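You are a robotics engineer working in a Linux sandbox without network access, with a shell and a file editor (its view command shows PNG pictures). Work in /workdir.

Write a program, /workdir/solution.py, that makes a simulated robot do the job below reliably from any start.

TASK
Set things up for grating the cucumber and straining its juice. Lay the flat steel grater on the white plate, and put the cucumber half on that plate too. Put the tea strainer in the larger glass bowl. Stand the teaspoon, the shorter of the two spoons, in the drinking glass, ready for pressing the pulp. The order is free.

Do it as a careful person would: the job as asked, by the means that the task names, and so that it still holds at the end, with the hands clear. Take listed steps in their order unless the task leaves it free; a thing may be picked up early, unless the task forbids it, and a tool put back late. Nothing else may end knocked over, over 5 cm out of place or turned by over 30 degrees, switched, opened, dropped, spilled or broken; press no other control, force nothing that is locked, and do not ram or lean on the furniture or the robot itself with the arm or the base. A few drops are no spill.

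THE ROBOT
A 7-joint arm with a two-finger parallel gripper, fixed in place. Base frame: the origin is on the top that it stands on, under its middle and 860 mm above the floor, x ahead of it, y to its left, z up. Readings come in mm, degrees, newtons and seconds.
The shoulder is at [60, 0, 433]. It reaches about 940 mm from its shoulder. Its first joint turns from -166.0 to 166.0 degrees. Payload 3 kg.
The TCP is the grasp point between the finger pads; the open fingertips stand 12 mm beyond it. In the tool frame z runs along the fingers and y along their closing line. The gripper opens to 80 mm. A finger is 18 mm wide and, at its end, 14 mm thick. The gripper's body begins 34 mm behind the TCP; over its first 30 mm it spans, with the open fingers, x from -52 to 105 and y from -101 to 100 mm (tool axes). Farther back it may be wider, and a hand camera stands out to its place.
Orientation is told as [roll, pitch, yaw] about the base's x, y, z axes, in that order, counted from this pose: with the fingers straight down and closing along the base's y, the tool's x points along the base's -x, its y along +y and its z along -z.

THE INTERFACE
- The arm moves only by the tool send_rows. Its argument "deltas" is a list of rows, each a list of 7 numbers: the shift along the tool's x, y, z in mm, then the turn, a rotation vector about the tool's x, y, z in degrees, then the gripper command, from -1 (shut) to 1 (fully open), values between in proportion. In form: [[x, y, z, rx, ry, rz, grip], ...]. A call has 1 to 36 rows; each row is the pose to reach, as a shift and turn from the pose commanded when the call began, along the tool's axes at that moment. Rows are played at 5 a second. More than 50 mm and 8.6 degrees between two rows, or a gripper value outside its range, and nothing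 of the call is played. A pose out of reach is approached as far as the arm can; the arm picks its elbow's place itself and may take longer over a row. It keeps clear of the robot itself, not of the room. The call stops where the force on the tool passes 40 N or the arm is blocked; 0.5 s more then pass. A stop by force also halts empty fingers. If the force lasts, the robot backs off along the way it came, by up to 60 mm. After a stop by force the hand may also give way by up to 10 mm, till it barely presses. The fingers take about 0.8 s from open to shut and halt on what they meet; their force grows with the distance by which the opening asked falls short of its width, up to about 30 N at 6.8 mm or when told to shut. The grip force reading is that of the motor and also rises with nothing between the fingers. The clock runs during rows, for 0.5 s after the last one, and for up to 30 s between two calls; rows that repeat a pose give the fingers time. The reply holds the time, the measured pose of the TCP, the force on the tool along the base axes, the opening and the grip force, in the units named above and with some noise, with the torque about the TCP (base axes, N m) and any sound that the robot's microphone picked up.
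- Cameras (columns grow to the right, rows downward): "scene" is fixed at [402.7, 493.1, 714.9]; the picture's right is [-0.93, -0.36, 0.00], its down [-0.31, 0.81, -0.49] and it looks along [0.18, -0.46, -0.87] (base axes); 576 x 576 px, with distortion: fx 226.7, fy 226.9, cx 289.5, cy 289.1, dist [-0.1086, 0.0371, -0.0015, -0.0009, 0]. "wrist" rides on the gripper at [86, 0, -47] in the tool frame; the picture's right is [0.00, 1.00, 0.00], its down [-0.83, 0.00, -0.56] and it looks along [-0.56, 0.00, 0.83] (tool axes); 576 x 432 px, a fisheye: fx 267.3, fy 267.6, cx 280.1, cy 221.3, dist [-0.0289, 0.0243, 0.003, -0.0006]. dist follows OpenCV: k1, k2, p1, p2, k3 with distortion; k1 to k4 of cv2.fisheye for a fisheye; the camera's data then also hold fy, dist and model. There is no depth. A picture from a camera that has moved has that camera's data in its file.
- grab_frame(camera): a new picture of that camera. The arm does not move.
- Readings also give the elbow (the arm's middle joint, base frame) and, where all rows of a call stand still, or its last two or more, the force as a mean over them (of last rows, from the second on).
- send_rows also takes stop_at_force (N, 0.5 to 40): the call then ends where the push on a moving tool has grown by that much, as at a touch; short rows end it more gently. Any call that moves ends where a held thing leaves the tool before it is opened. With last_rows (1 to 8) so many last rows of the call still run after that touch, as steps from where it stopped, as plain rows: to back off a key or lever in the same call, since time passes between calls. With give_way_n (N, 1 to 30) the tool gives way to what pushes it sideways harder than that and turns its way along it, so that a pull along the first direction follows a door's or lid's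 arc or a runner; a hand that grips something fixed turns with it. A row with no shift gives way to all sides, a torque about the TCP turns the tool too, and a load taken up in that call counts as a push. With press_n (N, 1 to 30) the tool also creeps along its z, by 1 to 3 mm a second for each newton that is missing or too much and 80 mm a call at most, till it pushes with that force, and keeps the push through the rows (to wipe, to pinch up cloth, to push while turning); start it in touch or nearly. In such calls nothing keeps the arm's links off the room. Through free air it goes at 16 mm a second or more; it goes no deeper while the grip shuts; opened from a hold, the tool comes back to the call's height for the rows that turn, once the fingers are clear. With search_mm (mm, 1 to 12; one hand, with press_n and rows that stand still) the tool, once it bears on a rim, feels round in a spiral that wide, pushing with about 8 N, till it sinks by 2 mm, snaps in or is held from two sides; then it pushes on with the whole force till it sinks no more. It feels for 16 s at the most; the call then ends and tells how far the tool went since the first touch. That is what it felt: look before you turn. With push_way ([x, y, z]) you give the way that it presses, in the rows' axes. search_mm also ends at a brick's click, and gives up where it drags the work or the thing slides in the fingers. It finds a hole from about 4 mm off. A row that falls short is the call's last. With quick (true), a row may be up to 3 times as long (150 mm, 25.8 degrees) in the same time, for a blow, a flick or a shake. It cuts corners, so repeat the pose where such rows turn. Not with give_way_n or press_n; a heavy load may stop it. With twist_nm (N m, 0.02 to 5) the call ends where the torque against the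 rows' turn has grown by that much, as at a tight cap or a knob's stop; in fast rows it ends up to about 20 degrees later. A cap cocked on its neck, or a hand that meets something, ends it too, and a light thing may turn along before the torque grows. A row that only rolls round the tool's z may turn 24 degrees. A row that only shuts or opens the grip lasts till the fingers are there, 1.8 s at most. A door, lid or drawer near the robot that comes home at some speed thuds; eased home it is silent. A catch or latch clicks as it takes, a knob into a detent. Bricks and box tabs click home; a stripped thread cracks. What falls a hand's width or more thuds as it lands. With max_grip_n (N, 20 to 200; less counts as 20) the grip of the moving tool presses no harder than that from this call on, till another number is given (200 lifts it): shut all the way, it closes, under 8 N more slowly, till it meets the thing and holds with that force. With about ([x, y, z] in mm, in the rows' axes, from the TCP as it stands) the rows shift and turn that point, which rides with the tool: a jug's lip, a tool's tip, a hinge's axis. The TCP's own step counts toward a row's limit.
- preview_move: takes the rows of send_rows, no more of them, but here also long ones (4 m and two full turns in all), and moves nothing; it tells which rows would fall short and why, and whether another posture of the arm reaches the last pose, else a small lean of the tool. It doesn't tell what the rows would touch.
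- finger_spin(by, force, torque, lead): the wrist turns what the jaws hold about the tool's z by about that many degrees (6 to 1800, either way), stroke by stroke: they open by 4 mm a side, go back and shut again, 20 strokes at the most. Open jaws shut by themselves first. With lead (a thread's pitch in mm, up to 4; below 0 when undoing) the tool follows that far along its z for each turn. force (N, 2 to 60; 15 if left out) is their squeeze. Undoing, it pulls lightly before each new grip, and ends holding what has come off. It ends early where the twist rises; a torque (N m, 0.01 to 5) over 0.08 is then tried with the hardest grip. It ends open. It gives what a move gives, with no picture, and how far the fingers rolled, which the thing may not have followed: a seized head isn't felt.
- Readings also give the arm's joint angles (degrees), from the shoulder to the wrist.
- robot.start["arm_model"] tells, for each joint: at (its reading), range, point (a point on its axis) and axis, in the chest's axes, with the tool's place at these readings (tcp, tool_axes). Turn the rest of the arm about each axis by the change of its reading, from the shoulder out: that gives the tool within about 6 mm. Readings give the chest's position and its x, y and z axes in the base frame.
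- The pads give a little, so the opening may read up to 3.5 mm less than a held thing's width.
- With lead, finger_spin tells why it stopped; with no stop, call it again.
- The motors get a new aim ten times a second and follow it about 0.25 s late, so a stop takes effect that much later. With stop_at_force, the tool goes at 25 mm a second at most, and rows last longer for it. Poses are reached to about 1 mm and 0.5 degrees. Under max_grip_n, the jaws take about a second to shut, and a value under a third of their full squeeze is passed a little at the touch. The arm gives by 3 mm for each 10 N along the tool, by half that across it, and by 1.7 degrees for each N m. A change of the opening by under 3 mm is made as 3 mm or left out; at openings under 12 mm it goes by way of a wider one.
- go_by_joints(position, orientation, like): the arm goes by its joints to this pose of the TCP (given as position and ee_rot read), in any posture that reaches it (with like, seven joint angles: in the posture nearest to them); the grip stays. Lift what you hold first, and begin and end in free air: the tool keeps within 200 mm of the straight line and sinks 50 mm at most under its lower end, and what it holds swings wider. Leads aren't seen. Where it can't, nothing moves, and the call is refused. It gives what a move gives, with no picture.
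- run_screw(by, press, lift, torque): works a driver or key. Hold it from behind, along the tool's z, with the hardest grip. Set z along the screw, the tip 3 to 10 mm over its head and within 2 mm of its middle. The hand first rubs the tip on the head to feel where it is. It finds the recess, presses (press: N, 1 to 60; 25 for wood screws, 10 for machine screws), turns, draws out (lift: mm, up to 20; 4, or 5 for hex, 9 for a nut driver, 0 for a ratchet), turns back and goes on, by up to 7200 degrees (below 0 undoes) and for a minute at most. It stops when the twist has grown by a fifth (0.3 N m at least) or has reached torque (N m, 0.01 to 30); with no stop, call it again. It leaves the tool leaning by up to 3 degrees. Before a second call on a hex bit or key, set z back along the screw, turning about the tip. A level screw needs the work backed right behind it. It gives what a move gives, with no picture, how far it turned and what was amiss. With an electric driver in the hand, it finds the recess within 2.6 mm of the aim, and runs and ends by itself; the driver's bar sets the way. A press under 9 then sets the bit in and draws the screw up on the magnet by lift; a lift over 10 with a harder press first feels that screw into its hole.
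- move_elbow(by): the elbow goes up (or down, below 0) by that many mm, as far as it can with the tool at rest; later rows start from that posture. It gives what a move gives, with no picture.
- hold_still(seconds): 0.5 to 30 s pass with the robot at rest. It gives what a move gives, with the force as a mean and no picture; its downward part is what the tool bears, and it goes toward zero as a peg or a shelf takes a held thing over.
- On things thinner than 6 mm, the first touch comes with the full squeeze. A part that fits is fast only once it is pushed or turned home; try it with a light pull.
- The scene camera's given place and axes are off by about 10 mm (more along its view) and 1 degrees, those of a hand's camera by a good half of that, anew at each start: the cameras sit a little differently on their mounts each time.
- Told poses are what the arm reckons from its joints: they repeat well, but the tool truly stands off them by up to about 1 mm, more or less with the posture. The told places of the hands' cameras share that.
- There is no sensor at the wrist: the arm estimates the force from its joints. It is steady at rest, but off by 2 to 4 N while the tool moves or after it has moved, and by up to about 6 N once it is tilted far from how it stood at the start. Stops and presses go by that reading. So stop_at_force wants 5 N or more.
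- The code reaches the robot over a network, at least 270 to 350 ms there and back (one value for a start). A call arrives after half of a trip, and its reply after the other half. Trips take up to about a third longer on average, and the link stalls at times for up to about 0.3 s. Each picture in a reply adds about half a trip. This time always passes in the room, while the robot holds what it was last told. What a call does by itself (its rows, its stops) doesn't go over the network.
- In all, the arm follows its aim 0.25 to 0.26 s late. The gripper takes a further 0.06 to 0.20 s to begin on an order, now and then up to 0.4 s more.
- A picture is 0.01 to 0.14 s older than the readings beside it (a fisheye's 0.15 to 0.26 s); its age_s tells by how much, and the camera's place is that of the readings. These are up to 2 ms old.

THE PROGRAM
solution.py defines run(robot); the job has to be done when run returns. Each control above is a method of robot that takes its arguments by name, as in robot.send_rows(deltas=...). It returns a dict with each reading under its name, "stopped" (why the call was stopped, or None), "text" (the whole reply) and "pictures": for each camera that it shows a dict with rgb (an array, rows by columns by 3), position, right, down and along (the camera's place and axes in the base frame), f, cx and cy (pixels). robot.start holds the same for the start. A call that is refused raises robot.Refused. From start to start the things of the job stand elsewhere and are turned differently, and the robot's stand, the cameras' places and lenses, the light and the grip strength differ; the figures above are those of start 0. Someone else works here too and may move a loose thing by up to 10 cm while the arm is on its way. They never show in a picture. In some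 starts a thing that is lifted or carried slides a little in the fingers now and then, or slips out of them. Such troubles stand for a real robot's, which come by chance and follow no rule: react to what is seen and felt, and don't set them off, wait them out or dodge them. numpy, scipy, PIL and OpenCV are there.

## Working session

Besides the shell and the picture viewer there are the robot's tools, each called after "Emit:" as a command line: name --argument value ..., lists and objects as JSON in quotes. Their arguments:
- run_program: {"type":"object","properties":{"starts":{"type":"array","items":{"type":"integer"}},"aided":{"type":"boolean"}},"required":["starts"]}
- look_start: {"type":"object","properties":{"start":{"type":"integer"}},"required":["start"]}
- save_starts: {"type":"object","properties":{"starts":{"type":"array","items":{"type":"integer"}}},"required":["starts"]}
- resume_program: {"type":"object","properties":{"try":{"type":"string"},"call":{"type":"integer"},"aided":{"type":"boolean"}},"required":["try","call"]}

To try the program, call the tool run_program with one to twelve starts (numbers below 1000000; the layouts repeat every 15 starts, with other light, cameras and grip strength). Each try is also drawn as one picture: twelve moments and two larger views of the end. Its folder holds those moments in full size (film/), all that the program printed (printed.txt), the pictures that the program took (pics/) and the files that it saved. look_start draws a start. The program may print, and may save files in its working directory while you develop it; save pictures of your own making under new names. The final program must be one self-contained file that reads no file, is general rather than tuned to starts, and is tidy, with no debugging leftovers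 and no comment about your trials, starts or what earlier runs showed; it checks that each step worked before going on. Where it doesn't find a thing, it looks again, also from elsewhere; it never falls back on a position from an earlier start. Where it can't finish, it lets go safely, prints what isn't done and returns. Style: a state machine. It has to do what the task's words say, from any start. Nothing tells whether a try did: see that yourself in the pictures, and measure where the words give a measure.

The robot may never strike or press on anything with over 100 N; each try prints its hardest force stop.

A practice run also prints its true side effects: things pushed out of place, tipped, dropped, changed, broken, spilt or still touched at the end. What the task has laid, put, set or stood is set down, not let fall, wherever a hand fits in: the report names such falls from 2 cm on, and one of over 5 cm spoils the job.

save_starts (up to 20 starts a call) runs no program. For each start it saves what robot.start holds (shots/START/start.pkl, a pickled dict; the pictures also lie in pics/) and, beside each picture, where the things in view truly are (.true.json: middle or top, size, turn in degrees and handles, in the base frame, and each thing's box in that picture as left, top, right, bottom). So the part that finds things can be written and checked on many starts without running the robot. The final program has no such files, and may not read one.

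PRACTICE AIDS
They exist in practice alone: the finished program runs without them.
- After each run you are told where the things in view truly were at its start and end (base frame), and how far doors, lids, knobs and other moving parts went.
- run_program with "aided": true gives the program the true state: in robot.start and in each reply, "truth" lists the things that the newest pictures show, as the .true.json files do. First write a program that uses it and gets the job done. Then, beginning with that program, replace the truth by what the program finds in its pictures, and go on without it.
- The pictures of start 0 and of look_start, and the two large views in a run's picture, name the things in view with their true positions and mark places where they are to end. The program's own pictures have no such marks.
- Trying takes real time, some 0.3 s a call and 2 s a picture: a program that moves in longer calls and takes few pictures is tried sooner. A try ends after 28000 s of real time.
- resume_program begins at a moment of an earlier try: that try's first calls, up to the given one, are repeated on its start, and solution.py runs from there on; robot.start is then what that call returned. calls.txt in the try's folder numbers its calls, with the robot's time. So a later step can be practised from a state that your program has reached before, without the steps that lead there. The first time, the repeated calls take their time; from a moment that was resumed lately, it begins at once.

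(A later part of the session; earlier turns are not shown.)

```bash
cd /workdir/dev; cat s1_arm.py s2_space.py
```

```text
import itertools
from dataclasses import dataclass, field, replace
from enum import Enum, auto
from functools import lru_cache

import cv2
import numpy as np
from scipy.optimize import least_squares
from scipy.sparse.csgraph import dijkstra
from scipy.spatial.transform import Rotation

# Lengths are in mm, angles in degrees, places in the base frame. The table top is z = 0.

UP = np.array([0.0, 0.0, 1.0])


# ---------------------------------------------------------------- geometry

def turn(axis, angle):
    """Rotation matrices about the x, y or z axis (0, 1, 2) for an array of angles."""
    angle = np.radians(angle)
    i, j = (axis + 1) % 3, (axis + 2) % 3
    m = np.zeros(np.shape(angle) + (3, 3))
    m[..., axis, axis] = 1
    m[..., i, i] = m[..., j, j] = np.cos(angle)
    m[..., j, i] = np.sin(angle)
    m[..., i, j] = -np.sin(angle)
    return m


def frame(place=(0, 0, 0), yaw=0.0, pitch=0.0, roll=0.0):
    """4 x 4 poses; the arguments broadcast. A positive pitch lowers the x axis."""
    axes = turn(2, yaw) @ turn(1, pitch) @ turn(0, roll)
    place = np.asarray(place, float)
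    pose = np.zeros(np.broadcast_shapes(axes.shape[:-2], place.shape[:-1]) + (4, 4))
    pose[..., :3, :3], pose[..., :3, 3], pose[..., 3, 3] = axes, place, 1
    return pose


def apply(pose, points):
    return np.asarray(points) @ np.swapaxes(pose[..., :3, :3], -1, -2) + pose[..., None, :3, 3]


def shifted(pose, by):
    pose = pose.copy()
    pose[..., :3, 3] += by
    return pose


def heading(vector):
    return np.degrees(np.arctan2(vector[..., 1], vector[..., 0]))


def unit(angle):
    return turn(2, angle)[..., 0]


def wrap(angle):
    return (angle + 180) % 360 - 180


def length(vector):
    return np.linalg.norm(vector, axis=-1)


def pose_gap(a, b):
    """Distance and angle between two poses."""
    return length(a[:3, 3] - b[:3, 3]), np.degrees(Rotation.from_matrix(a[:3, :3].T @ b[:3, :3]).magnitude())


def between(a, b, step, angle_step=6.0):
    """Poses along the straight way from a to b, the last of them b."""
    distance, angle = pose_gap(a, b)
    count = max(1, int(np.ceil(max(distance / step, angle / angle_step))))
    share = np.arange(1, count + 1)[:, None] / count
    poses = frame(a[:3, 3] + share * (b[:3, 3] - a[:3, 3]))
    spin = Rotation.from_matrix(a[:3, :3].T @ b[:3, :3]).as_rotvec()
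    poses[:, :3, :3] = a[:3, :3] @ Rotation.from_rotvec(share * spin).as_matrix()
    return poses


def combinations(*values):
    """One array for each argument; together they run through all combinations."""
    return np.array(list(itertools.product(*values)), float).T


# ---------------------------------------------------------------- the arm

SHOULDER = np.array([60.0, 0.0, 433.0])
UPPER_ARM, FOREARM, ELBOW_OFFSET, WRIST_OFFSET, TOOL_LENGTH = 316.0, 384.0, 82.5, 88.0, 207.0
LINK_STEPS = np.array([[0, 0, 0], [0, 0, 0], [ELBOW_OFFSET, 0, UPPER_ARM], [-ELBOW_OFFSET, 0, FOREARM],
                       [0, 0, 0], [-WRIST_OFFSET, 0, 0], [0, 0, TOOL_LENGTH]])
JOINT_AXES = (2, 1, 2, 1, 2, 1, 2)
JOINT_LOW = np.array([-160, -95, -160, 34, -160, -27, -203])
JOINT_HIGH = np.array([160, 95, 160, 168, 160, 150, 113])
DOWN = frame(pitch=180)
FULL_OPENING = 80.0
FINGERTIP = np.array([9.0, 14.0, 12.0])     # half its width, its thickness, its length beyond the TCP

# Balls (x, y, z, radius) that cover the links, each in the frame of its own joint.
LINK_BALLS = {
    2: [(0, 0, 170, 65), (20, 20, 250, 68), (82, 50, 316, 62)],
    3: [(0, -50, 0, 62), (-60, -10, 70, 66), (-82, 0, 130, 62)],
    4: [(0, 0, -200, 58), (0, 45, -150, 56), (0, 75, -90, 52), (0, 80, -35, 52), (0, 78, 0, 56)],
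    5: [(0, 0, 0, 58), (-45, 0, 0, 56), (-88, 0, 20, 50), (-88, 0, -35, 52)],
}
HAND_BALLS = np.array(
    [(x, y, -46, 12) for x in (-9, 9) for y in np.linspace(-90, 90, 11)]
    + [(0, y, -72, 29) for y in np.linspace(-75, 75, 5)]
    + [(0, 0, -125, 47), (0, -68, -128, 38), (0, 75, -105, 22),
       (94, 0, -59, 21), (68, 0, -76, 11), (48, 0, -87, 12), (-40, 0, -64, 19), (-40, 0, -82, 19)])


def finger_balls(opening):
    return np.array([(x, side * (opening / 2 + y), z, radius) for side in (-1, 1)
                     for x, y, z, radius in [(-3, 7, 5, 7), (3, 7, 5, 7), (0, 8, -6, 9), (0, 14, -17, 10),
                                             (0, 17, -27, 11)]])


def fingertip_corners(opening):
    x, y = combinations((-FINGERTIP[0], FINGERTIP[0]), (-opening / 2 - FINGERTIP[1], opening / 2 + FINGERTIP[1]))
    return np.column_stack([x, y, np.full(4, FINGERTIP[2])])


def link_frames(joints):
    """The frames of the seven joints and of the TCP, for joint angles of shape (..., 7)."""
    joints = np.asarray(joints, float)
    frames = np.zeros(joints.shape[:-1] + (8, 4, 4))
    frames[..., 3, 3] = 1
    axes, place = np.eye(3), SHOULDER
    for i in range(7):
        axes = axes @ turn(JOINT_AXES[i], joints[..., i])
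        frames[..., i, :3, :3], frames[..., i, :3, 3] = axes, place
        place = place + axes @ LINK_STEPS[i]
    frames[..., 7, :3, :3], frames[..., 7, :3, 3] = axes, place
    return frames


def tool_pose(joints):
    return link_frames(joints)[..., 7, :, :]


def postures(poses):
    """All postures that reach each of the poses, by steps of the last joint: (pose index, joints)."""
    last = np.arange(JOINT_LOW[6], JOINT_HIGH[6], 3.0)
    axes = poses[:, None, :3, :3] @ turn(2, -last)
    reach = poses[:, None, :3, 3] - TOOL_LENGTH * axes[..., 2] + WRIST_OFFSET * axes[..., 0] - SHOULDER
    upper, fore = np.hypot(UPPER_ARM, ELBOW_OFFSET), np.hypot(FOREARM, ELBOW_OFFSET)
    bend = ((reach ** 2).sum(-1) - upper ** 2 - fore ** 2) / (2 * upper * fore)
    q4 = np.arccos(np.clip(bend, -1, 1)) + np.arctan(ELBOW_OFFSET / UPPER_ARM) + np.arctan(ELBOW_OFFSET / FOREARM)
    across = ELBOW_OFFSET * (np.cos(q4) - 1) - UPPER_ARM * np.sin(q4)
    along = ELBOW_OFFSET * np.sin(q4) + UPPER_ARM * np.cos(q4) + FOREARM
    local = np.einsum("nkij,nki->nkj", axes, reach)
    sine = -local[..., 1] / across
    index, k = np.nonzero((abs(bend) < 1) & (abs(sine) < 1))
    q5 = np.arcsin(sine[index, k])
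    q5, index, k = np.r_[q5, np.pi - q5], np.r_[index, index], np.r_[k, k]
    q6 = np.arctan2(across[index, k] * np.cos(q5), along[index, k]) - np.arctan2(*local[index, k].T[[0, 2]])
    q4, q5, q6 = np.degrees(q4[index, k]), wrap(np.degrees(q5)), wrap(np.degrees(q6))
    m = axes[index, k] @ turn(1, -q6) @ turn(2, -q5) @ turn(1, -q4)
    sign = np.where(m[:, 2, 0] <= 0, 1, -1)
    q1 = heading(sign[:, None] * m[:, :2, 2])
    q2 = sign * np.degrees(np.arccos(np.clip(m[:, 2, 2], -1, 1)))
    q3 = np.degrees(np.arctan2(sign * m[:, 2, 1], -sign * m[:, 2, 0]))
    joints = np.column_stack([q1, q2, q3, q4, q5, q6, last[k]])
    inside = within_limits(joints)
    return index[inside], joints[inside]


def within_limits(joints, slack=0.0):
    return ((joints > JOINT_LOW - slack) & (joints < JOINT_HIGH + slack)).all(-1)


def awkwardness(joints):
    """Grows as the elbow swings aside, the wrist rolls over or a joint nears its limit."""
    room = np.minimum(joints - JOINT_LOW, JOINT_HIGH - joints)
    swing = joints[..., 2] * np.sin(np.radians(np.maximum(abs(joints[..., 1]), 15)))
    return (swing / 25) ** 2 + (joints[..., 4] / 90) ** 2 + (np.maximum(0, 1 - room / 15) ** 2).sum(-1)


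def follow(joints, poses):
    """The postures that the arm takes along rows (least joint motion), or None if it falls short."""
    joints, way = np.array(joints, float), []
    for pose in poses:
        for _ in range(4):
            frames = link_frames(joints)
            axes, tool = frames[np.arange(7), :3, JOINT_AXES], frames[7]
            jacobian = np.vstack([np.cross(axes, tool[:3, 3] - frames[:7, :3, 3]).T / 1000, axes.T])
            error = np.r_[(pose[:3, 3] - tool[:3, 3]) / 1000, cv2.Rodrigues(pose[:3, :3] @ tool[:3, :3].T)[0][:, 0]]
            if length(error) < 2e-4:
                break
            step = jacobian.T @ np.linalg.solve(jacobian @ jacobian.T + 1e-6 * np.eye(6), error)
            joints = joints + np.degrees(step)
        if length(error) > 3e-3 or not within_limits(joints, slack=3.0):
            return None
        way.append(joints)
    return np.array(way)


def arm_balls(frames):
    """Middles and radii of the balls round the links, for link frames."""
    balls = [np.array(b, float) for b in LINK_BALLS.values()]
    middles = [apply(frames[..., i, :, :], b[:, :3]) for i, b in zip(LINK_BALLS, balls)]
    return np.concatenate(middles, -2), np.concatenate(balls)[:, 3]


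# ---------------------------------------------------------------- free space

TABLE_HALF = np.array([750.0, 400.0])       # in the table's frame, y points to the wall
FLAT_THINGS = 20.0                          # always kept clear for things that are not looked for
LOW_THINGS, TALL_THINGS = 50.0, 95.0        # kept clear in free moves with a load, and without one
NO_LOAD = np.zeros((0, 4))


@dataclass
class Block:
    """A box in a frame, its upright edges rounded by a radius; with no size but the radius it is a cylinder."""
    pose: np.ndarray
    half: tuple
    heights: tuple
    margin: float
    radius: float = 0.0

    def distance(self, points):
        local = (points - self.pose[:3, 3]) @ self.pose[:3, :3]
        x, y = abs(local[..., 0]) - self.half[0], abs(local[..., 1]) - self.half[1]
        side = np.hypot(np.maximum(x, 0), np.maximum(y, 0)) + np.minimum(np.maximum(x, y), 0) - self.radius
        over = np.maximum(local[..., 2] - self.heights[1], self.heights[0] - local[..., 2])
        outside = np.hypot(np.maximum(side, 0), np.maximum(over, 0))
        return outside + np.minimum(np.maximum(side, over), 0) - self.margin


@dataclass
class Vessel:
    """A hollow round thing, given by the line of its inner wall as (radius, height) points."""
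    middle: np.ndarray
    profile: tuple
    margin: float

    def distance(self, points):
        spot = length(points[..., :2] - self.middle[:2]) + 1j * points[..., 2]
        corners = [complex(*corner) for corner in self.profile]
        gaps = [abs(spot - a - np.clip(((spot - a) / (b - a)).real, 0, 1) * (b - a))
                for a, b in zip(corners, corners[1:])]
        return np.min(gaps, axis=0) - self.margin


def block(pose, xs, ys, heights, margin):
    return Block(pose @ frame([np.mean(xs), np.mean(ys), 0]), (np.ptp(xs) / 2, np.ptp(ys) / 2), heights, margin)


def post(place, radius, top, margin):
    return Block(frame([place[0], place[1], 0]), (0, 0), (-50, top), margin, radius)


FOOT_RADIUS = 138.0
STAND = [block(frame(), (-190, 147), (-130, 216), (68, 103), 7), post((0, 0), FOOT_RADIUS, 70, 7),
         post((-155, 170), 32, 1300, 20)]
COLUMN = [post(SHOULDER, 85, 490, 15), block(frame(), (-95, 110), (-95, 95), (100, 220), 15)]


def furniture(table):
    """The wall with its shelf and brackets, and what stands beyond the table's two ends."""
    return [block(table, (-2000, 2000), (412, 900), (-900, 2000), 15),
            block(table, (-700, 400), (224, 450), (545, 800), 22),
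            *[block(table, (x - 30, x + 65), ys, (low, 560), 22)
              for x in (-540, 220) for ys, low in (((370, 450), 355), ((320, 450), 440), ((250, 450), 500))],
            block(table, (-1500, -770), (-230, 450), (-900, 330), 15),
            block(table, (770, 1500), (-230, 450), (-900, 280), 15)]


def table_edges(table):
    x, y = TABLE_HALF
    return [block(table, xs, ys, (-900, 0), 30) for xs, ys in
            (((-2000, -x), (-2000, 2000)), ((x, 2000), (-2000, 2000)), ((-2000, 2000), (-2000, -y)))]


def clearance(obstacles, middles, radii):
    """The least free distance of balls of shape (..., n, 3) from the obstacles."""
    least = np.full(middles.shape[:-2], np.inf)
    for obstacle in obstacles if len(radii) else ():
        least = np.minimum(least, (obstacle.distance(middles) - radii).min(-1))
    return least


@dataclass
class Space:
    """The obstacles of a move, the opening of the fingers, and balls round what they hold (tool frame).

    Zones are regions in which things may stand. In short moves at the work, fingers and load may enter them,
    and the load may touch the vessels. Berths are regions that only free moves go round. Clutter is what
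    a load is not carried over, as long as there is another way.
    """
    obstacles: list
    zones: list = field(default_factory=list)
    berths: list = field(default_factory=list)
    vessels: list = field(default_factory=list)
    clutter: list = field(default_factory=list)
    opening: float = FULL_OPENING
    load: np.ndarray = field(default_factory=NO_LOAD.copy)

    def hand_room(self, poses):
        """Free distance round the hand. Fingers and load may come down to the table, the rest may not."""
        balls = np.vstack([HAND_BALLS, finger_balls(self.opening), self.load])
        middles = apply(poses, balls[:, :3])
        body, hand = middles[..., :len(HAND_BALLS), :], slice(len(balls) - len(self.load))
        return np.minimum.reduce([clearance(self.obstacles + STAND + COLUMN, middles, balls[:, 3]),
                                  clearance(self.vessels, middles[..., hand, :], balls[hand, 3]),
                                  clearance(self.zones, body, HAND_BALLS[:, 3]),
                                  (body[..., 2] - HAND_BALLS[:, 3]).min(-1) - FLAT_THINGS])

    def load_room(self, obstacles, poses):
        return clearance(obstacles, apply(poses, self.load[:, :3]), self.load[:, 3])

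    def floor(self, places):
        """The height of what lies under the places: the floor of a vessel, or the table."""
        heights = np.zeros(len(places))
        for vessel in self.vessels:
            heights[length(places[:, :2] - vessel.middle[:2]) < vessel.profile[-1][0]] = vessel.profile[0][1]
        return heights

    def arm_room(self, joints):
        middles, radii = arm_balls(link_frames(joints))
        outer = slice(-len(LINK_BALLS[4]) - len(LINK_BALLS[5]), None)
        return np.minimum.reduce([clearance(self.obstacles + self.zones + self.vessels + STAND, middles, radii),
                                  clearance(COLUMN, middles[..., outer, :], radii[outer]),
                                  (middles[..., 2] - radii).min(-1) - FLAT_THINGS])

    def travel_room(self, joints):
        """Free distances for free moves, in columns: from obstacles, zones, berths, things on the table, clutter."""
        poses, balls = tool_pose(joints), np.vstack([HAND_BALLS, finger_balls(self.opening), self.load])
        middles, radii = apply(poses, balls[:, :3]), balls[:, 3]
        return np.stack([np.minimum(clearance(self.obstacles + STAND + COLUMN, middles, radii), self.arm_room(joints)),
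                         clearance(self.zones, middles, radii), clearance(self.berths, middles, radii),
                         (middles[..., 2] - radii).min(-1) - (LOW_THINGS if len(self.load) else TALL_THINGS),
                         self.load_room(self.clutter, poses)], -1)

    def way_from(self, joints, poses):
        """The posture at the end of a free way along the poses, or None."""
        way = follow(joints, poses)
        if way is None or min(self.hand_room(poses).min(), self.arm_room(way).min()) < 0:
            return None
        return way[-1]

    def best_postures(self, poses, near, tries=10):
        """For each pose its cheapest free posture and the cost of that, which is infinite if there is none."""
        best, costs = np.zeros((len(poses), 7)), np.full(len(poses), np.inf)
        index, joints = postures(poses)
        cost = awkwardness(joints) + 0.3 * length(joints - near) / 90
        order = np.lexsort((cost, index))
        rank = np.arange(len(order)) - np.searchsorted(index[order], index[order])
        order = order[(rank % 2 == 0) & (rank < 2 * tries)]
        index, joints = index[order], joints[order]
        room = self.arm_room(joints)
        cost = np.where(room > 0, cost[order] + np.maximum(0, 1 - room / 30) ** 2, np.inf)
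        order = np.argsort(-cost)
        best[index[order]], costs[index[order]] = joints[order], cost[order]
        return best, costs

    def route(self, start, goal, margin=15.0):
        """Postures that lead from start to goal by straight, free legs in joint space, or None."""
        ends = np.array([start, goal])
        end_room, end_places = np.minimum(self.travel_room(ends), margin) - 2, tool_pose(ends)[:, :3, 3]

        def free(joints):
            away = length(tool_pose(joints)[:, None, :3, 3] - end_places)[..., None]
            return (self.travel_room(joints) > np.minimum(margin, (end_room + 0.1 * away).min(1))).all(-1)

        rng = np.random.default_rng(0)
        for count, spread in ((0, 0), (150, 12), (400, 30)):
            vias = start + rng.random((count, 1)) * (goal - start) + rng.normal(0, spread, (count, 7))
            vias = vias[within_limits(vias)]
            nodes = np.vstack([ends, vias[free(vias)] if count else vias])
            places = tool_pose(nodes)[:, :3, 3]
            costs = length(nodes[:, None] - nodes) + 0.2 * length(places[:, None] - places) + 20
            proven = set()
            for _ in range(1 + count):
                before = dijkstra(costs, indices=0, return_predecessors=True)[1]
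                if before[1] < 0:
                    break
                path = [1]
                while path[0] != 0:
                    path.insert(0, before[path[0]])
                for a, b in zip(path, path[1:]):
                    if (a, b) not in proven:
                        steps = int(abs(nodes[a] - nodes[b]).max() / 1.5) + 2
                        if not free(np.linspace(nodes[a], nodes[b], steps)).all():
                            costs[a, b] = costs[b, a] = 0
                            break
                        proven.add((a, b))
                else:
                    return nodes[path[1:]]
        return None


# ---------------------------------------------------------------- driving the arm

class Trouble(Exception):
    """A step did not come off."""


class Arm:
    """Moves the robot and keeps its newest reading and the pose that it was last told."""

    def __init__(self, robot):
        self.robot = robot
        self.grip = 1.0
        self.take(robot.start)

    def take(self, reading, told=None):
        """Notes a reply; tells whether the tool got to the pose that it was told."""
        self.reading = reading
        roll, pitch, yaw = reading["ee_rot"]
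        self.pose = frame(reading["position"], yaw, pitch, roll) @ DOWN
        self.joints = np.array(reading["joint angles"], float)
        self.width = reading["width"]
        distance, angle = pose_gap(self.pose, self.pose if told is None else told)
        arrived = not reading["stopped"] and distance < 4.0 and angle < 2.0
        self.told = told if arrived and told is not None else self.pose
        return arrived

    def play(self, poses, **options):
        """Plays the poses as rows; tells whether all of them were reached."""
        for first in range(0, len(poses), 36):
            part = np.array(poses[first:first + 36])
            steps = np.linalg.inv(self.told) @ part
            rows = np.column_stack([steps[:, :3, 3], Rotation.from_matrix(steps[:, :3, :3]).as_rotvec(degrees=True),
                                    np.full(len(part), self.grip)])
            if not self.take(self.robot.send_rows(deltas=rows.tolist(), **options), part[-1]):
                return False
        return True

    def glide(self, goal, step=20.0, **options):
        return self.play(between(self.told, goal, step), **options)

    def set_opening(self, opening, **options):
        self.grip = 2 * opening / FULL_OPENING - 1
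        return self.play([self.told] * 3, **options)

    def held_width(self):
        """The width of what the shut fingers hold. After a stop they are given time to finish closing."""
        if self.reading["stopped"]:
            self.set_opening(0)
        return self.width

    def swing(self, goal, space, splits=2):
        """Goes straight in joint space, in pieces short enough for the tool to keep near each chord.

        A piece that is refused is halved, and in the end played as rows.
        """
        way = np.linspace(self.joints, goal, 21)
        poses = tool_pose(way)
        places = poses[:, :3, 3]
        bulge = length(places - np.linspace(places[0], places[-1], 21)).max()
        if bulge > 120 or places[:, 2].min() < min(places[0, 2], places[-1, 2]) - 30:
            return self.swing(way[10], space, splits) and self.swing(goal, space, splits)
        angles = Rotation.from_matrix((poses[-1] @ DOWN)[:3, :3]).as_euler("xyz", degrees=True)
        try:
            return self.take(self.robot.go_by_joints(position=places[-1].tolist(), orientation=angles.tolist(),
                                                     like=way[-1].tolist()), poses[-1])
        except self.robot.Refused:
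            note("refused", splits, self.joints, way[-1], places[0], places[-1])
            if splits:
                return self.swing(way[10], space, splits - 1) and self.swing(goal, space, splits - 1)
        rows = np.concatenate([between(a, b, 25) for a, b in zip([self.told, *poses[4:-1:4]], poses[4::4])])
        return space.way_from(self.joints, rows) is not None and self.play(rows)

    def travel(self, goal, space):
        """Goes to a posture by a free way; tells whether it got there."""
        ends = tool_pose([self.joints, goal])
        clutter = [region for region in space.clutter if space.load_room([region], ends).min() > 0]
        route = replace(space, clutter=clutter).route(self.joints, goal)
        if route is None and clutter:
            note("cluttered")
            route = replace(space, clutter=[]).route(self.joints, goal)
        if route is None:
            note("noroute", self.joints, goal)
        return route is not None and all(self.swing(posture, space) for posture in route)
```

```bash
cd /workdir/dev; cat s5_models.py s6_plan.py
```

```text
# ---------------------------------------------------------------- the things

GENTLE, FIRM = 20, 200      # limits of the grip force, N


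@dataclass
class Grip:
    """A place where the fingers may close: along a thing's y axis, turned by yaw."""
    point: tuple
    width: float
    opening: float
    cost: float = 0.0
    yaw: float = 0.0
    for_parking: bool = False       # good only for moving the thing to where it can be taken better
    force: float = FIRM

    def parted(self):
        """The opening at which the fingers have let go."""
        return min(self.width + 14, FULL_OPENING)


@dataclass(eq=False)
class Thing:
    """A kind of thing, in its own frame as it lies on the table, and what is known of it."""
    name: str
    outline: Pattern
    least: float                    # the score from which a fit is believed
    body: Pattern = None            # where it looks busy, and where beside it the table looks calm
    balls: np.ndarray = None        # cover of a long thing: x, y, z, radius
    wall: tuple = None              # (radius, height) points of a round thing, from its floor to its rim
    grips: tuple = ()
    ways_round: tuple = (0, 0)      # the costs of holding it with its tail, or its head (+x), before the camera
    rests: tuple = (frame(),)       # the ways in which it can lie on the table, the usual one first
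    freedoms: tuple = ALL_FREEDOMS  # those that its outline tells
    pose: np.ndarray = None         # where it was last seen,
    seen: float = 0.0               # and with what score
    handled: bool = False           # it has been in the hand, and may lie any way since
    fallen: bool = False            # it has slipped out, and has not been set down since
    placed: bool = False
    filled: bool = False

    def scores(self, poses, views):
        edges = self.outline.scores(poses, views)
        return edges if self.body is None else edges * np.maximum(self.body.scores(poses, views), 0)

    def fit(self, pose, views, freedoms=("x", "y", "yaw"), span=3.0):
        """The best fitting pose near the given one, and its score."""
        pose = self.outline.refine(pose, views, ("x", "y") if self.wall else freedoms, span)[0]
        return pose, float(self.scores(pose[None], views)[0])

    def fit_among(self, poses, views, count=6, span=3.0):
        """The best fit in all freedoms near one of the poses, and its score."""
        poses = poses[np.argsort(-self.scores(poses, views))[:count]]
        return max((self.fit(pose, views, self.freedoms, span) for pose in poses), key=lambda fit: fit[1])

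    def candidates(self, chart, attitudes, count):
        return np.array([pose @ attitude for attitude in attitudes
                         for pose in chart.search(self.outline.moved(attitude), bool(self.wall), count)])

    def search(self, chart, attitudes=None, count=8):
        """Fits all over the chart, the best first, for the thing in the given attitudes or resting on the table."""
        poses = self.candidates(chart, attitudes or self.rests[:None if self.handled else 1], count)
        return sorted((self.fit(pose, best_views(chart.views, pose[:3, 3])) for pose in poses), key=lambda f: -f[1])

    def locate(self, chart):
        """The best fit on the chart and its score. A thing that was handled may also lie on or against others."""
        pose, score = self.search(chart)[0]
        for heights in ((0, 8, 18, 30), range(0, 85, 12)) if self.handled else ():
            head, tail = combinations(heights, heights) if "pitch" in self.freedoms else np.array([heights] * 2)
            slope = np.degrees(np.arcsin((tail - head) / (2 * self.outline.reach())))
            props = frame(np.outer((head + tail) / 2, UP), 0, slope)
            attitudes = np.concatenate([props @ rest for rest in self.rests])
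            propped, propped_score = self.fit_among(self.candidates(chart, attitudes, 2), chart.views)
            note("propped", self.name, propped, propped_score, score)
            if propped_score > 1.15 * score:
                pose, score = propped, propped_score
            if score > 1.5 * self.least:
                break
        return pose, score

    def middle(self, pose=None):
        return apply(self.pose if pose is None else pose, self.outline.points).mean(0)

    def footing(self):
        """The level frame on the table under the thing."""
        return frame(self.pose[:3, 3] * (1, 1, 0), heading(self.pose[:2, 0]))

    def view_distance(self):
        return 150 + 0.8 * self.outline.reach()

    def cover(self, pose):
        return np.column_stack([apply(pose, self.balls[:, :3]), self.balls[:, 3]])

    def obstacles(self, margin=3.0):
        """A post for a round thing, a box for each half of a long one."""
        if self.wall:
            return [post(self.pose[:3, 3], self.wall[-1][0] + 2, self.wall[-1][1], margin)]
        halves = [self.balls[self.balls[:, 0] < -8], self.balls[self.balls[:, 0] > -22]]
        return [block(self.pose, *zip((half[:, :3] - half[:, 3:]).min(0), (half[:, :3] + half[:, 3:]).max(0)), margin)
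                for half in halves]


def beads(corners, radius, spacing):
    points = line(corners, spacing=spacing).points
    return np.column_stack([points, np.full(len(points), radius)])


def spoon(name, size, grips=()):
    def lifted(corners):
        return [(x, y, np.interp(x, (-50, -30, -10, 10, 24, 70), (2.5, 5.5, 9.5, 12.5, 13, 10))) for x, y in corners]

    scale = np.diag([size, size, size, 1])
    outline = (line(lifted([(-68, 3.5), (-62, 4.7), (-50, 4.5), (-30, 3.7), (-10, 2.6), (10, 2), (24, 2.5)]), 1, 5.5)
               + line(lifted([(-69.5, 0), (-69.5, 3)]), 2)).mirrored() + oval((47.5, 0, 11.5), 22.5, 14.3, 1, 24, 4)
    calm = (line(lifted([(-68, 16), (-50, 16), (10, 16)]), -0.7, 8) + line(lifted([(-77, 1.5), (-92, 1.5)]), -3)
            + line(lifted([(26, 21), (47, 25), (68, 20), (79, 8), (80, 0)]), -1.5, 6))
    body = (line(lifted([(-66, 0), (-50, 0), (10, 0), (66, 0)]), kind="busy") + oval((47.5, 0, 11.5), 18, 11, 1, 12)
            + calm.mirrored())
    balls = np.vstack([beads(lifted([(-70, 0), (-50, 0), (10, 0), (30, 0)]), 4.5, 9),
                       [(x, y, 7, 7) for x, y in [(34, 0), (42, -7), (42, 7), (53, -7), (53, 7), (63, 0)]]])
    rests = frame(), frame((0, 0, 8), pitch=4, roll=180) @ frame((0, 0, -7))
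    return Thing(name, outline.moved(scale), 0.2, body.moved(scale), balls * size, grips=grips, ways_round=(3, 0),
                 rests=rests, freedoms=ALL_FREEDOMS[:5])


def grater():
    def lifted(corners):
        return [(x, y, 2.5) for x, y in corners]

    outline = line(lifted([(-124, 0), (-121, 8), (-112, 14), (-50, 14), (-41, 9), (-19, 5), (-14, 8), (-10, 18),
                           (-3, 28), (6, 32.5), (117.5, 32.5), (121.5, 16), (123, 0)]), spacing=7)
    body = (line(lifted([(-110, 14), (-50, 14), (-19, 5), (8, 26), (116, 26), (116, 9), (10, 9)]), 1, 12, "busy")
            + line(lifted([(-137, 0), (-115, 28), (-25, 28), (2, 45), (130, 45), (136, 0)]), -1, 12)
            + line(lifted([(-105, 0), (-55, 0)]), -1, 12))
    rim = line(lifted([(-122, 0), (-112, 12), (-50, 12), (-19, 3), (4, 30), (120, 30), (120, 0)]), spacing=18)
    balls = np.column_stack([rim.mirrored().points, np.full(2 * len(rim.points), 3.0)])
    grips = (Grip((32, 0, 2.5), 66, 80), Grip((65, 0, 2.5), 66, 80, 0.7), Grip((100, 0, 2.5), 66, 80, 2.5),
             Grip((-62, 0, 2.5), 30, 50, 2.0), Grip((-100, 0, 2.5), 30, 50, 4.0))
    return Thing("grater", outline.mirrored(), 0.3, body.mirrored(), balls, grips=grips, ways_round=(0, 0.4))


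def strainer():
    def lifted(corners):
        return [(x, y, 24.2 + 0.255 * x) for x, y in corners]

    wires = (line(lifted([(-92.5, 0), (-91, 5), (-85, 8.3), (-8, 6.2), (11, 9.5)]))
             + line(lifted([(80, 8), (88, 7), (90.5, 4), (90.5, 0)])))
    body = (line(lifted([(-88, 7), (11, 7), (30, 22), (60, 22), (72, 5), (35, 8)]), 1, 9, "busy")
            + line(lifted([(-104, 0), (-92, 21), (-8, 21), (20, 42), (46, 48), (75, 39), (100, 14)]), -0.8, 9))
    basket = oval(BASKET, 30, 30, count=10, pitch=-HANDLE_SLOPE).points
    balls = np.vstack([beads(lifted([(-92, y), (11, y)]), 3, 15) for y in (-6, 6)]
                      + [np.column_stack([basket, np.full(10, 5)]), [(86, 0, 46, 6), (47, 0, 22, 22)]])
    grips = [Grip(lifted([(x, 0)])[0], 17, 36, cost) for x, cost in ((-10, 0), (-25, 0.3), (-45, 1), (-65, 2))]
    grips += [Grip(BASKET + (0, 0, 1), 70, 80, 2, yaw, True, GENTLE) for yaw in (-50, -35, 35, 50)]
    grips += [Grip(lifted([(BASKET + 33 * unit(way))[:2]])[0], 2, 26, 3, way - 90, True)
              for way in (-55, -35, 35, 55)]
    rests = frame(), frame((BASKET[0], 0, 2), roll=180) @ RIM_LEVEL
    return Thing("tea strainer", wires.mirrored() + oval(BASKET, 35, 35, pitch=-HANDLE_SLOPE), 0.2, body.mirrored(),
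                 balls, grips=tuple(grips), ways_round=(0, 1.5), rests=rests)


def cucumber():
    def lifted(corners):
        return [(x, y, 20) for x, y in corners]

    inside = line(lifted([(-31.5, 0), (-26, 9), (-16, 13), (0, 15.5), (31, 16.5), (31, 0)]), 1, 4, "green")
    outside = line(lifted([(-39, 0), (-36, 10), (-29, 17), (-16, 21), (0, 23), (44, 24.5), (48, 0)]), -0.8, 4)
    balls = np.array([(-19, 0, 20, 17), (0, 0, 20, 20), (17, 0, 20, 20), (30, -13, 20, 8), (30, 13, 20, 8)], float)
    grips = tuple(Grip((x, 0, z), 38, opening, cost, force=GENTLE) for x, z, opening, cost in
                  ((8, 21, 66, 0), (8, 27, 54, 1.5), (22, 27, 54, 2.5), (-5, 27, 54, 2.5)))
    return Thing("cucumber half", (inside + outside).mirrored(), 0.6, balls=balls, grips=grips,
                 freedoms=ALL_FREEDOMS[:4])


BASKET, HANDLE_SLOPE = np.array([44.3, 0, 35.5]), 14.3      # middle of the strainer's rim, and its slope
RIM_LEVEL = frame(pitch=HANDLE_SLOPE) @ frame(-BASKET)      # the strainer with that rim level, round the origin
SPOON_TIP = np.array([70.0, 0, 10])
BACK_ROW, JAR_HEIGHT, BOTTLE_HEIGHT = 232.0, 98.0, 155.0       # jars and a bottle stand along the wall
HANDLE_HEIGHT = 135.0       # how high a handle stands that leans in the bowl or the glass
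PLATE_FLOOR, BOWL_FLOOR, GLASS_FLOOR = 7.0, 7.0, 11.0


def all_things():
    teaspoon_grips = tuple(Grip((x, 0, z), 7, 24, cost) for x, z, cost in
                           ((-48, 2.8, 0), (-38, 4.3, 0), (-27, 6.1, 0), (-17, 8.1, 0.3), (5, 11.7, 1.5)))
    things = [
        grater(), cucumber(), strainer(), spoon("teaspoon", 1, teaspoon_grips), spoon("tablespoon", 1.35),
        Thing("plate", ring(111, 19.5, count=72), 0.35, wall=((97, PLATE_FLOOR), (104, 22), (111, 22))),
        Thing("large bowl", ring(79.3, 68.5, count=72) + ring(42.5, 8, 0.4), 0.22,
              wall=((40, 7), (57, 21), (67, 36), (73, 51), (77, 69), (80, 69))),
        Thing("drinking glass", ring(38.5, 91.5) + ring(34, 10, 0.3), 0.5, wall=((31, 11), (37, 92), (40, 92))),
        Thing("small bowl", ring(49.5, 48.5), 0.35, wall=((24, 6), (42, 22), (48, 49), (50, 49))),
        Thing("dish", ring(42, 29), 0.45, wall=((24, 6), (40, 30), (43, 30))),
        Thing("bottle", ring(8, 144, count=8, kind="pink") + ring(30, 144, -0.4, 12), 0.25, wall=((34, 153),))]
    return {thing.name: thing for thing in things}


# Each of these gives the poses in which a thing may be let go, in its target's frame, and their costs.

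def grater_places():
    """The blade's end on the plate's floor and the handle on its rim, to one side to leave room."""
    yaw, side = combinations(range(0, 360, 15), (-24, 24))
    return frame(yaw=yaw) @ frame(np.column_stack([0 * side - 44, side, 0 * side + PLATE_FLOOR + 9]), 0, 4.2), 0 * yaw


def cucumber_places():
    way, out, yaw = combinations(range(0, 360, 20), (46, 54, 60), range(0, 360, 30))
    return frame(unit(way) * out[:, None] + PLATE_FLOOR * UP, way + yaw), (out - 46) / 50


def strainer_places():
    """The basket on the bowl's floor and the handle on its rim.

    A strainer that has turned over is stood in steeply, to sink the right way round, or else laid in as it is.
    """
    ways = [(3, 35.5, 18.5, 0, 0), (3, 35.5, 40, 0, 4), (0, 43, 60, 0, 7), (0, 48, 75, 0, 8), (-2, 24, 27, 180, 12)]
    out, height, lean, roll, costs, yaw = np.array([(*way, yaw) for way in ways for yaw in range(0, 360, 10)]).T
    baskets = np.column_stack([out, 0 * out, BOWL_FLOOR + height])
    return frame(yaw=yaw) @ frame(baskets, 0, lean, roll) @ RIM_LEVEL, costs


def teaspoon_places():
    """The tip on the glass's floor, the handle leaning toward the rim, best as far as it will lean by itself."""
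    way, lean, spin = combinations(range(0, 360, 30), (4, 12, 21, 27, 32), range(0, 360, 30))
    aside = np.maximum(81 * np.tan(np.radians(lean)) - 27, 0)
    tips = np.column_stack([aside, 0 * aside, 0 * aside + GLASS_FLOOR + 1.5])
    standing = frame(yaw=way) @ frame(tips, 0, 90 - lean) @ frame(roll=spin, pitch=3)
    return standing @ frame(-SPOON_TIP), (32 - lean) / 20


# Each of these gives the poses in which a thing comes to rest by itself in a deep target, in that target's frame.

def strainer_rests():
    yaw, out, over = combinations(range(0, 360, 3), (-12, -4, 4, 12), (0, 1))
    baskets = np.column_stack([out, 0 * out, BOWL_FLOOR + BASKET[2] - 12 * over])
    return frame(yaw=yaw) @ frame(baskets, 0, 18.5 + 8.5 * over, 180 * over) @ RIM_LEVEL


def teaspoon_rests():
    yaw, out, over = combinations(range(0, 360, 2), (11, 14, 17), (0, 1))
    middles = np.column_stack([-out, 0 * out, 0 * out + 67])
    return frame(yaw=yaw) @ frame(middles, 0, 53 - 5 * over, 180 * over) @ frame((0, 0, -7))


@dataclass(eq=False)
class Job:
    words: str
    thing: Thing
    target: Thing
    places: tuple                   # poses in which the thing may be let go, in the target's frame, and their costs
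    rise: float                     # how far over its place the thing starts down
    spot: tuple                     # the point of the thing that has to end in the target,
    room: tuple                     # within this radius and under this height
    sign: Pattern                   # what shows of the thing in the target,
    least: float                    # and the score from which that is believed
    rests: np.ndarray = None
    tries: int = 0
    checked: bool = False           # the target has been looked at since anything was last taken
    misses: list = field(default_factory=list)      # the grips that have failed

    def in_target(self, poses):
        return frame(self.target.pose[:3, 3]) @ poses

    def is_met_by(self, pose):
        spot = apply(pose, [self.spot])[0]
        return length(spot[:2] - self.target.pose[:2, 3]) < self.room[0] and spot[2] < self.room[1]

    def is_shown_met(self, views):
        """Whether the views show the thing in the target, where it was put or would come to rest. Notes its pose."""
        if self.rests is not None:
            pose, seen = self.thing.fit_among(self.in_target(self.rests), views, span=1.5)
        elif self.thing.fallen:
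            return False
        else:
            pose, seen = self.thing.fit_among(self.thing.pose[None], views, span=5.0)
        score = self.sign.scores(pose[None], views)[0]
        note("placed", self, pose, score, len(views))
        if score < self.least or not self.is_met_by(pose):
            return False
        self.thing.pose, self.thing.seen = pose, seen
        return True


def all_jobs(things):
    grater, cucumber, strainer = things["grater"], things["cucumber half"], things["tea strainer"]
    spoon_head = oval((47.5, 0, 11.5), 18, 11, count=12, kind="busy") + line([(25, 0, 12), (66, 0, 8)], kind="busy")
    return [Job("lay the grater on the plate", grater, things["plate"], grater_places(), 70,
                (0, 0, 2), (70, 30), grater.outline, 0.45),
            Job("put the cucumber half on the plate", cucumber, things["plate"], cucumber_places(), 70,
                (0, 0, 20), (82, 38), cucumber.outline, 0.6),
            Job("put the tea strainer in the larger bowl", strainer, things["large bowl"], strainer_places(), 95,
                BASKET, (28, 55), strainer.outline, 0.4, strainer_rests()),
            Job("stand the teaspoon in the glass", things["teaspoon"], things["drinking glass"], teaspoon_places(), 105,
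                (47, 0, 10), (33, 55), spoon_head, 0.72, teaspoon_rests())]


# ---------------------------------------------------------------- planning

TIP_PRESS = 1.5         # how far the fingertips are told to go into the table, so that they surely touch it
TOUCH = 8.0             # N, at which a way down ends
AWKWARD = 8.0           # the cost of a plan from which it may be better to move the thing and take it anew


@dataclass
class Move:
    """A pose at the work, the hover pose from which a straight way leads to it, and the posture at that."""
    pose: np.ndarray
    hover: np.ndarray
    posture: np.ndarray
    cost: float

    def shift(self, matrix):
        self.pose, self.hover = matrix @ self.pose, matrix @ self.hover

    def on_way(self, share):
        """The pose at that share of the way up from the work."""
        return shifted(self.pose, share * (self.hover - self.pose)[:3, 3])

    def is_under_way(self, pose):
        """Whether the tool stands on the way down from the hover pose."""
        way = between(self.hover, self.pose, 5)
        return length(way[:, :3, 3] - pose[:3, 3]).min() < 20 and pose[2, 3] < self.hover[2, 3] - 5


def grasps(thing, space):
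    """Tool poses for taking the thing where it lies, their costs, and the grip that each uses."""
    index, tilt, roll, flip = combinations(range(len(thing.grips)), (-43, -30, -15, 0, 15, 25, 35, 43),
                                           (0, -4, 4, -8, 8, -13, 13), (0, 180))
    grips = [thing.grips[int(i)] for i in index]
    points = apply(thing.pose, [grip.point for grip in grips])
    own_roll = np.degrees(np.arcsin(thing.pose[2, 1])) * np.sign(thing.pose[2, 2])
    across = (frame(points, heading(thing.pose[:2, 0]), 0, own_roll)
              @ frame(yaw=np.array([grip.yaw for grip in grips]), roll=roll))
    poses = across @ frame(pitch=-tilt) @ frame(yaw=flip) @ DOWN
    tips = apply(poses, np.array([fingertip_corners(grip.width) for grip in grips]))[..., 2]
    cover = thing.cover(thing.pose)
    floor = np.maximum(space.floor(points), (cover[:, 2] - cover[:, 3]).min() - 1)
    rise = np.maximum(floor - TIP_PRESS - tips.min(-1), 0) / across[:, 2, 2]
    poses = shifted(poses, rise[:, None] * across[:, :3, 2])
    widths = np.array([grip.width for grip in grips])
    edge = apply(poses, fingertip_corners(0) * (1, 0, 1))[..., 2].min(-1) + widths / 2 * abs(across[:, 2, 1])
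    depth = across[:, 2, 3] - edge - TIP_PRESS
    held = apply(np.linalg.inv(poses) @ thing.pose, thing.balls[:, :3])
    gaps = length(held[:, :, None] - HAND_BALLS[:, :3]) - thing.balls[:, 3, None] - HAND_BALLS[:, 3]
    costs = (np.array([grip.cost for grip in grips]) + (tilt / 45) ** 2 + (roll / 7) ** 2
             + 2 * np.maximum(0, 1 - depth / 6) + np.where(flip, *thing.ways_round[::-1]))
    good = np.nonzero((gaps.min((1, 2)) > 2) & (depth > 2.2))[0]
    return poses[good], costs[good], [grips[i] for i in good]


def pick_moves(thing, space, near, misses):
    """Yields (move, grip) for the ways of taking the thing, the cheapest first. Grips that have missed cost more."""
    poses, costs, grips = grasps(thing, space)
    room = np.zeros(len(poses))
    for grip in thing.grips:
        used = np.array([other is grip for other in grips], bool)
        room[used] = np.minimum(*(replace(space, opening=opening).hand_room(poses[used])
                                  for opening in (grip.opening, grip.width)))
        costs[used] += 1.5 * misses.count(grip)
    joints, strain = space.best_postures(poses, near)
    costs = np.where(room > 0, costs + strain + np.maximum(0, 1 - room / 12) ** 2, np.inf)
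    for i in np.argsort(costs)[:np.isfinite(costs).sum()]:
        outward = unit(heading(poses[i, :2, 3]))
        for way in (UP - poses[i, :3, 2], UP, -poses[i, :3, 2], UP + 0.4 * outward, UP - 0.4 * outward):
            hover = shifted(poses[i], 85 * way / way[2])
            posture = replace(space, opening=grips[i].opening).way_from(joints[i], between(poses[i], hover, 22))
            if posture is not None and space.hand_room(hover) > 0:
                yield Move(poses[i], hover, posture, costs[i]), grips[i]
                break


def place_move(places, costs, rise, held, space, near):
    """The cheapest way to bring a thing, held at that pose in the tool frame, to one of the places, or None."""
    poses = places @ np.linalg.inv(held)
    room = space.hand_room(poses)
    costs = costs + np.maximum(0, 1 - space.load_room(space.obstacles, poses) / 35) ** 2
    poses, costs = poses[room > 0], (costs + 2 * np.maximum(0, 1 - room / 12) ** 2)[room > 0]
    if not len(poses):
        return None
    joints, strain = space.best_postures(poses, near, tries=5)
    costs = costs + strain + (np.degrees(np.arccos(-poses[:, 2, 2])) / 60) ** 2
    for i in np.argsort(costs)[:min(np.isfinite(costs).sum(), 12)]:
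        hover = shifted(poses[i], rise * UP)
        posture = space.way_from(joints[i], between(poses[i], hover, 20))
        if posture is not None and replace(space, load=NO_LOAD).way_from(joints[i], way_out(poses[i])) is not None:
            return Move(poses[i], hover, posture, costs[i])
    return None


def way_out(pose):
    """Poses that draw the fingers off a thing, first along themselves and then up."""
    back = shifted(pose, -40 * pose[:3, 2])
    return np.concatenate([between(pose, back, 10), between(back, shifted(back, 45 * UP), 23)])


def viewpoints(place, distance, slant, others, space, near, across=None):
    """Postures for looking at a place, past any load, the best first. They differ from the other camera poses."""
    slants, sides, rolls, past = combinations((0, 15, 30, 45, 55), range(0, 360, 30), range(0, 360, 30),
                                              (-38, 38) if len(space.load) else (0,))
    cameras = frame(place, sides, slants) @ frame([0, 0, distance], rolls - sides, 0, 168) @ frame(pitch=past)
    poses = cameras @ np.linalg.inv(CAMERA)
    costs = 0.7 * ((slants - slant) / 15) ** 2
    for other in others:
        costs += 6 * np.maximum(0, 1 - length(cameras[:, :3, 3] - other[:3, 3]) / (0.6 * distance))
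    if across is not None:
        costs += 2 * (1 - (cameras[:, :3, 0] @ across) ** 2)
    free = (space.hand_room(poses) > 20) & (poses[:, 2, 3] > TALL_THINGS + 15)
    joints, strain = space.best_postures(poses[free], near, tries=5)
    room = space.travel_room(joints)
    costs = costs[free] + strain + length(joints - near) / 200 + 4 * (room[:, -1] < 15)
    costs[room[:, :-1].min(-1) < 5] = np.inf
    return joints[np.argsort(costs)[:min(np.isfinite(costs).sum(), 4)]]
```

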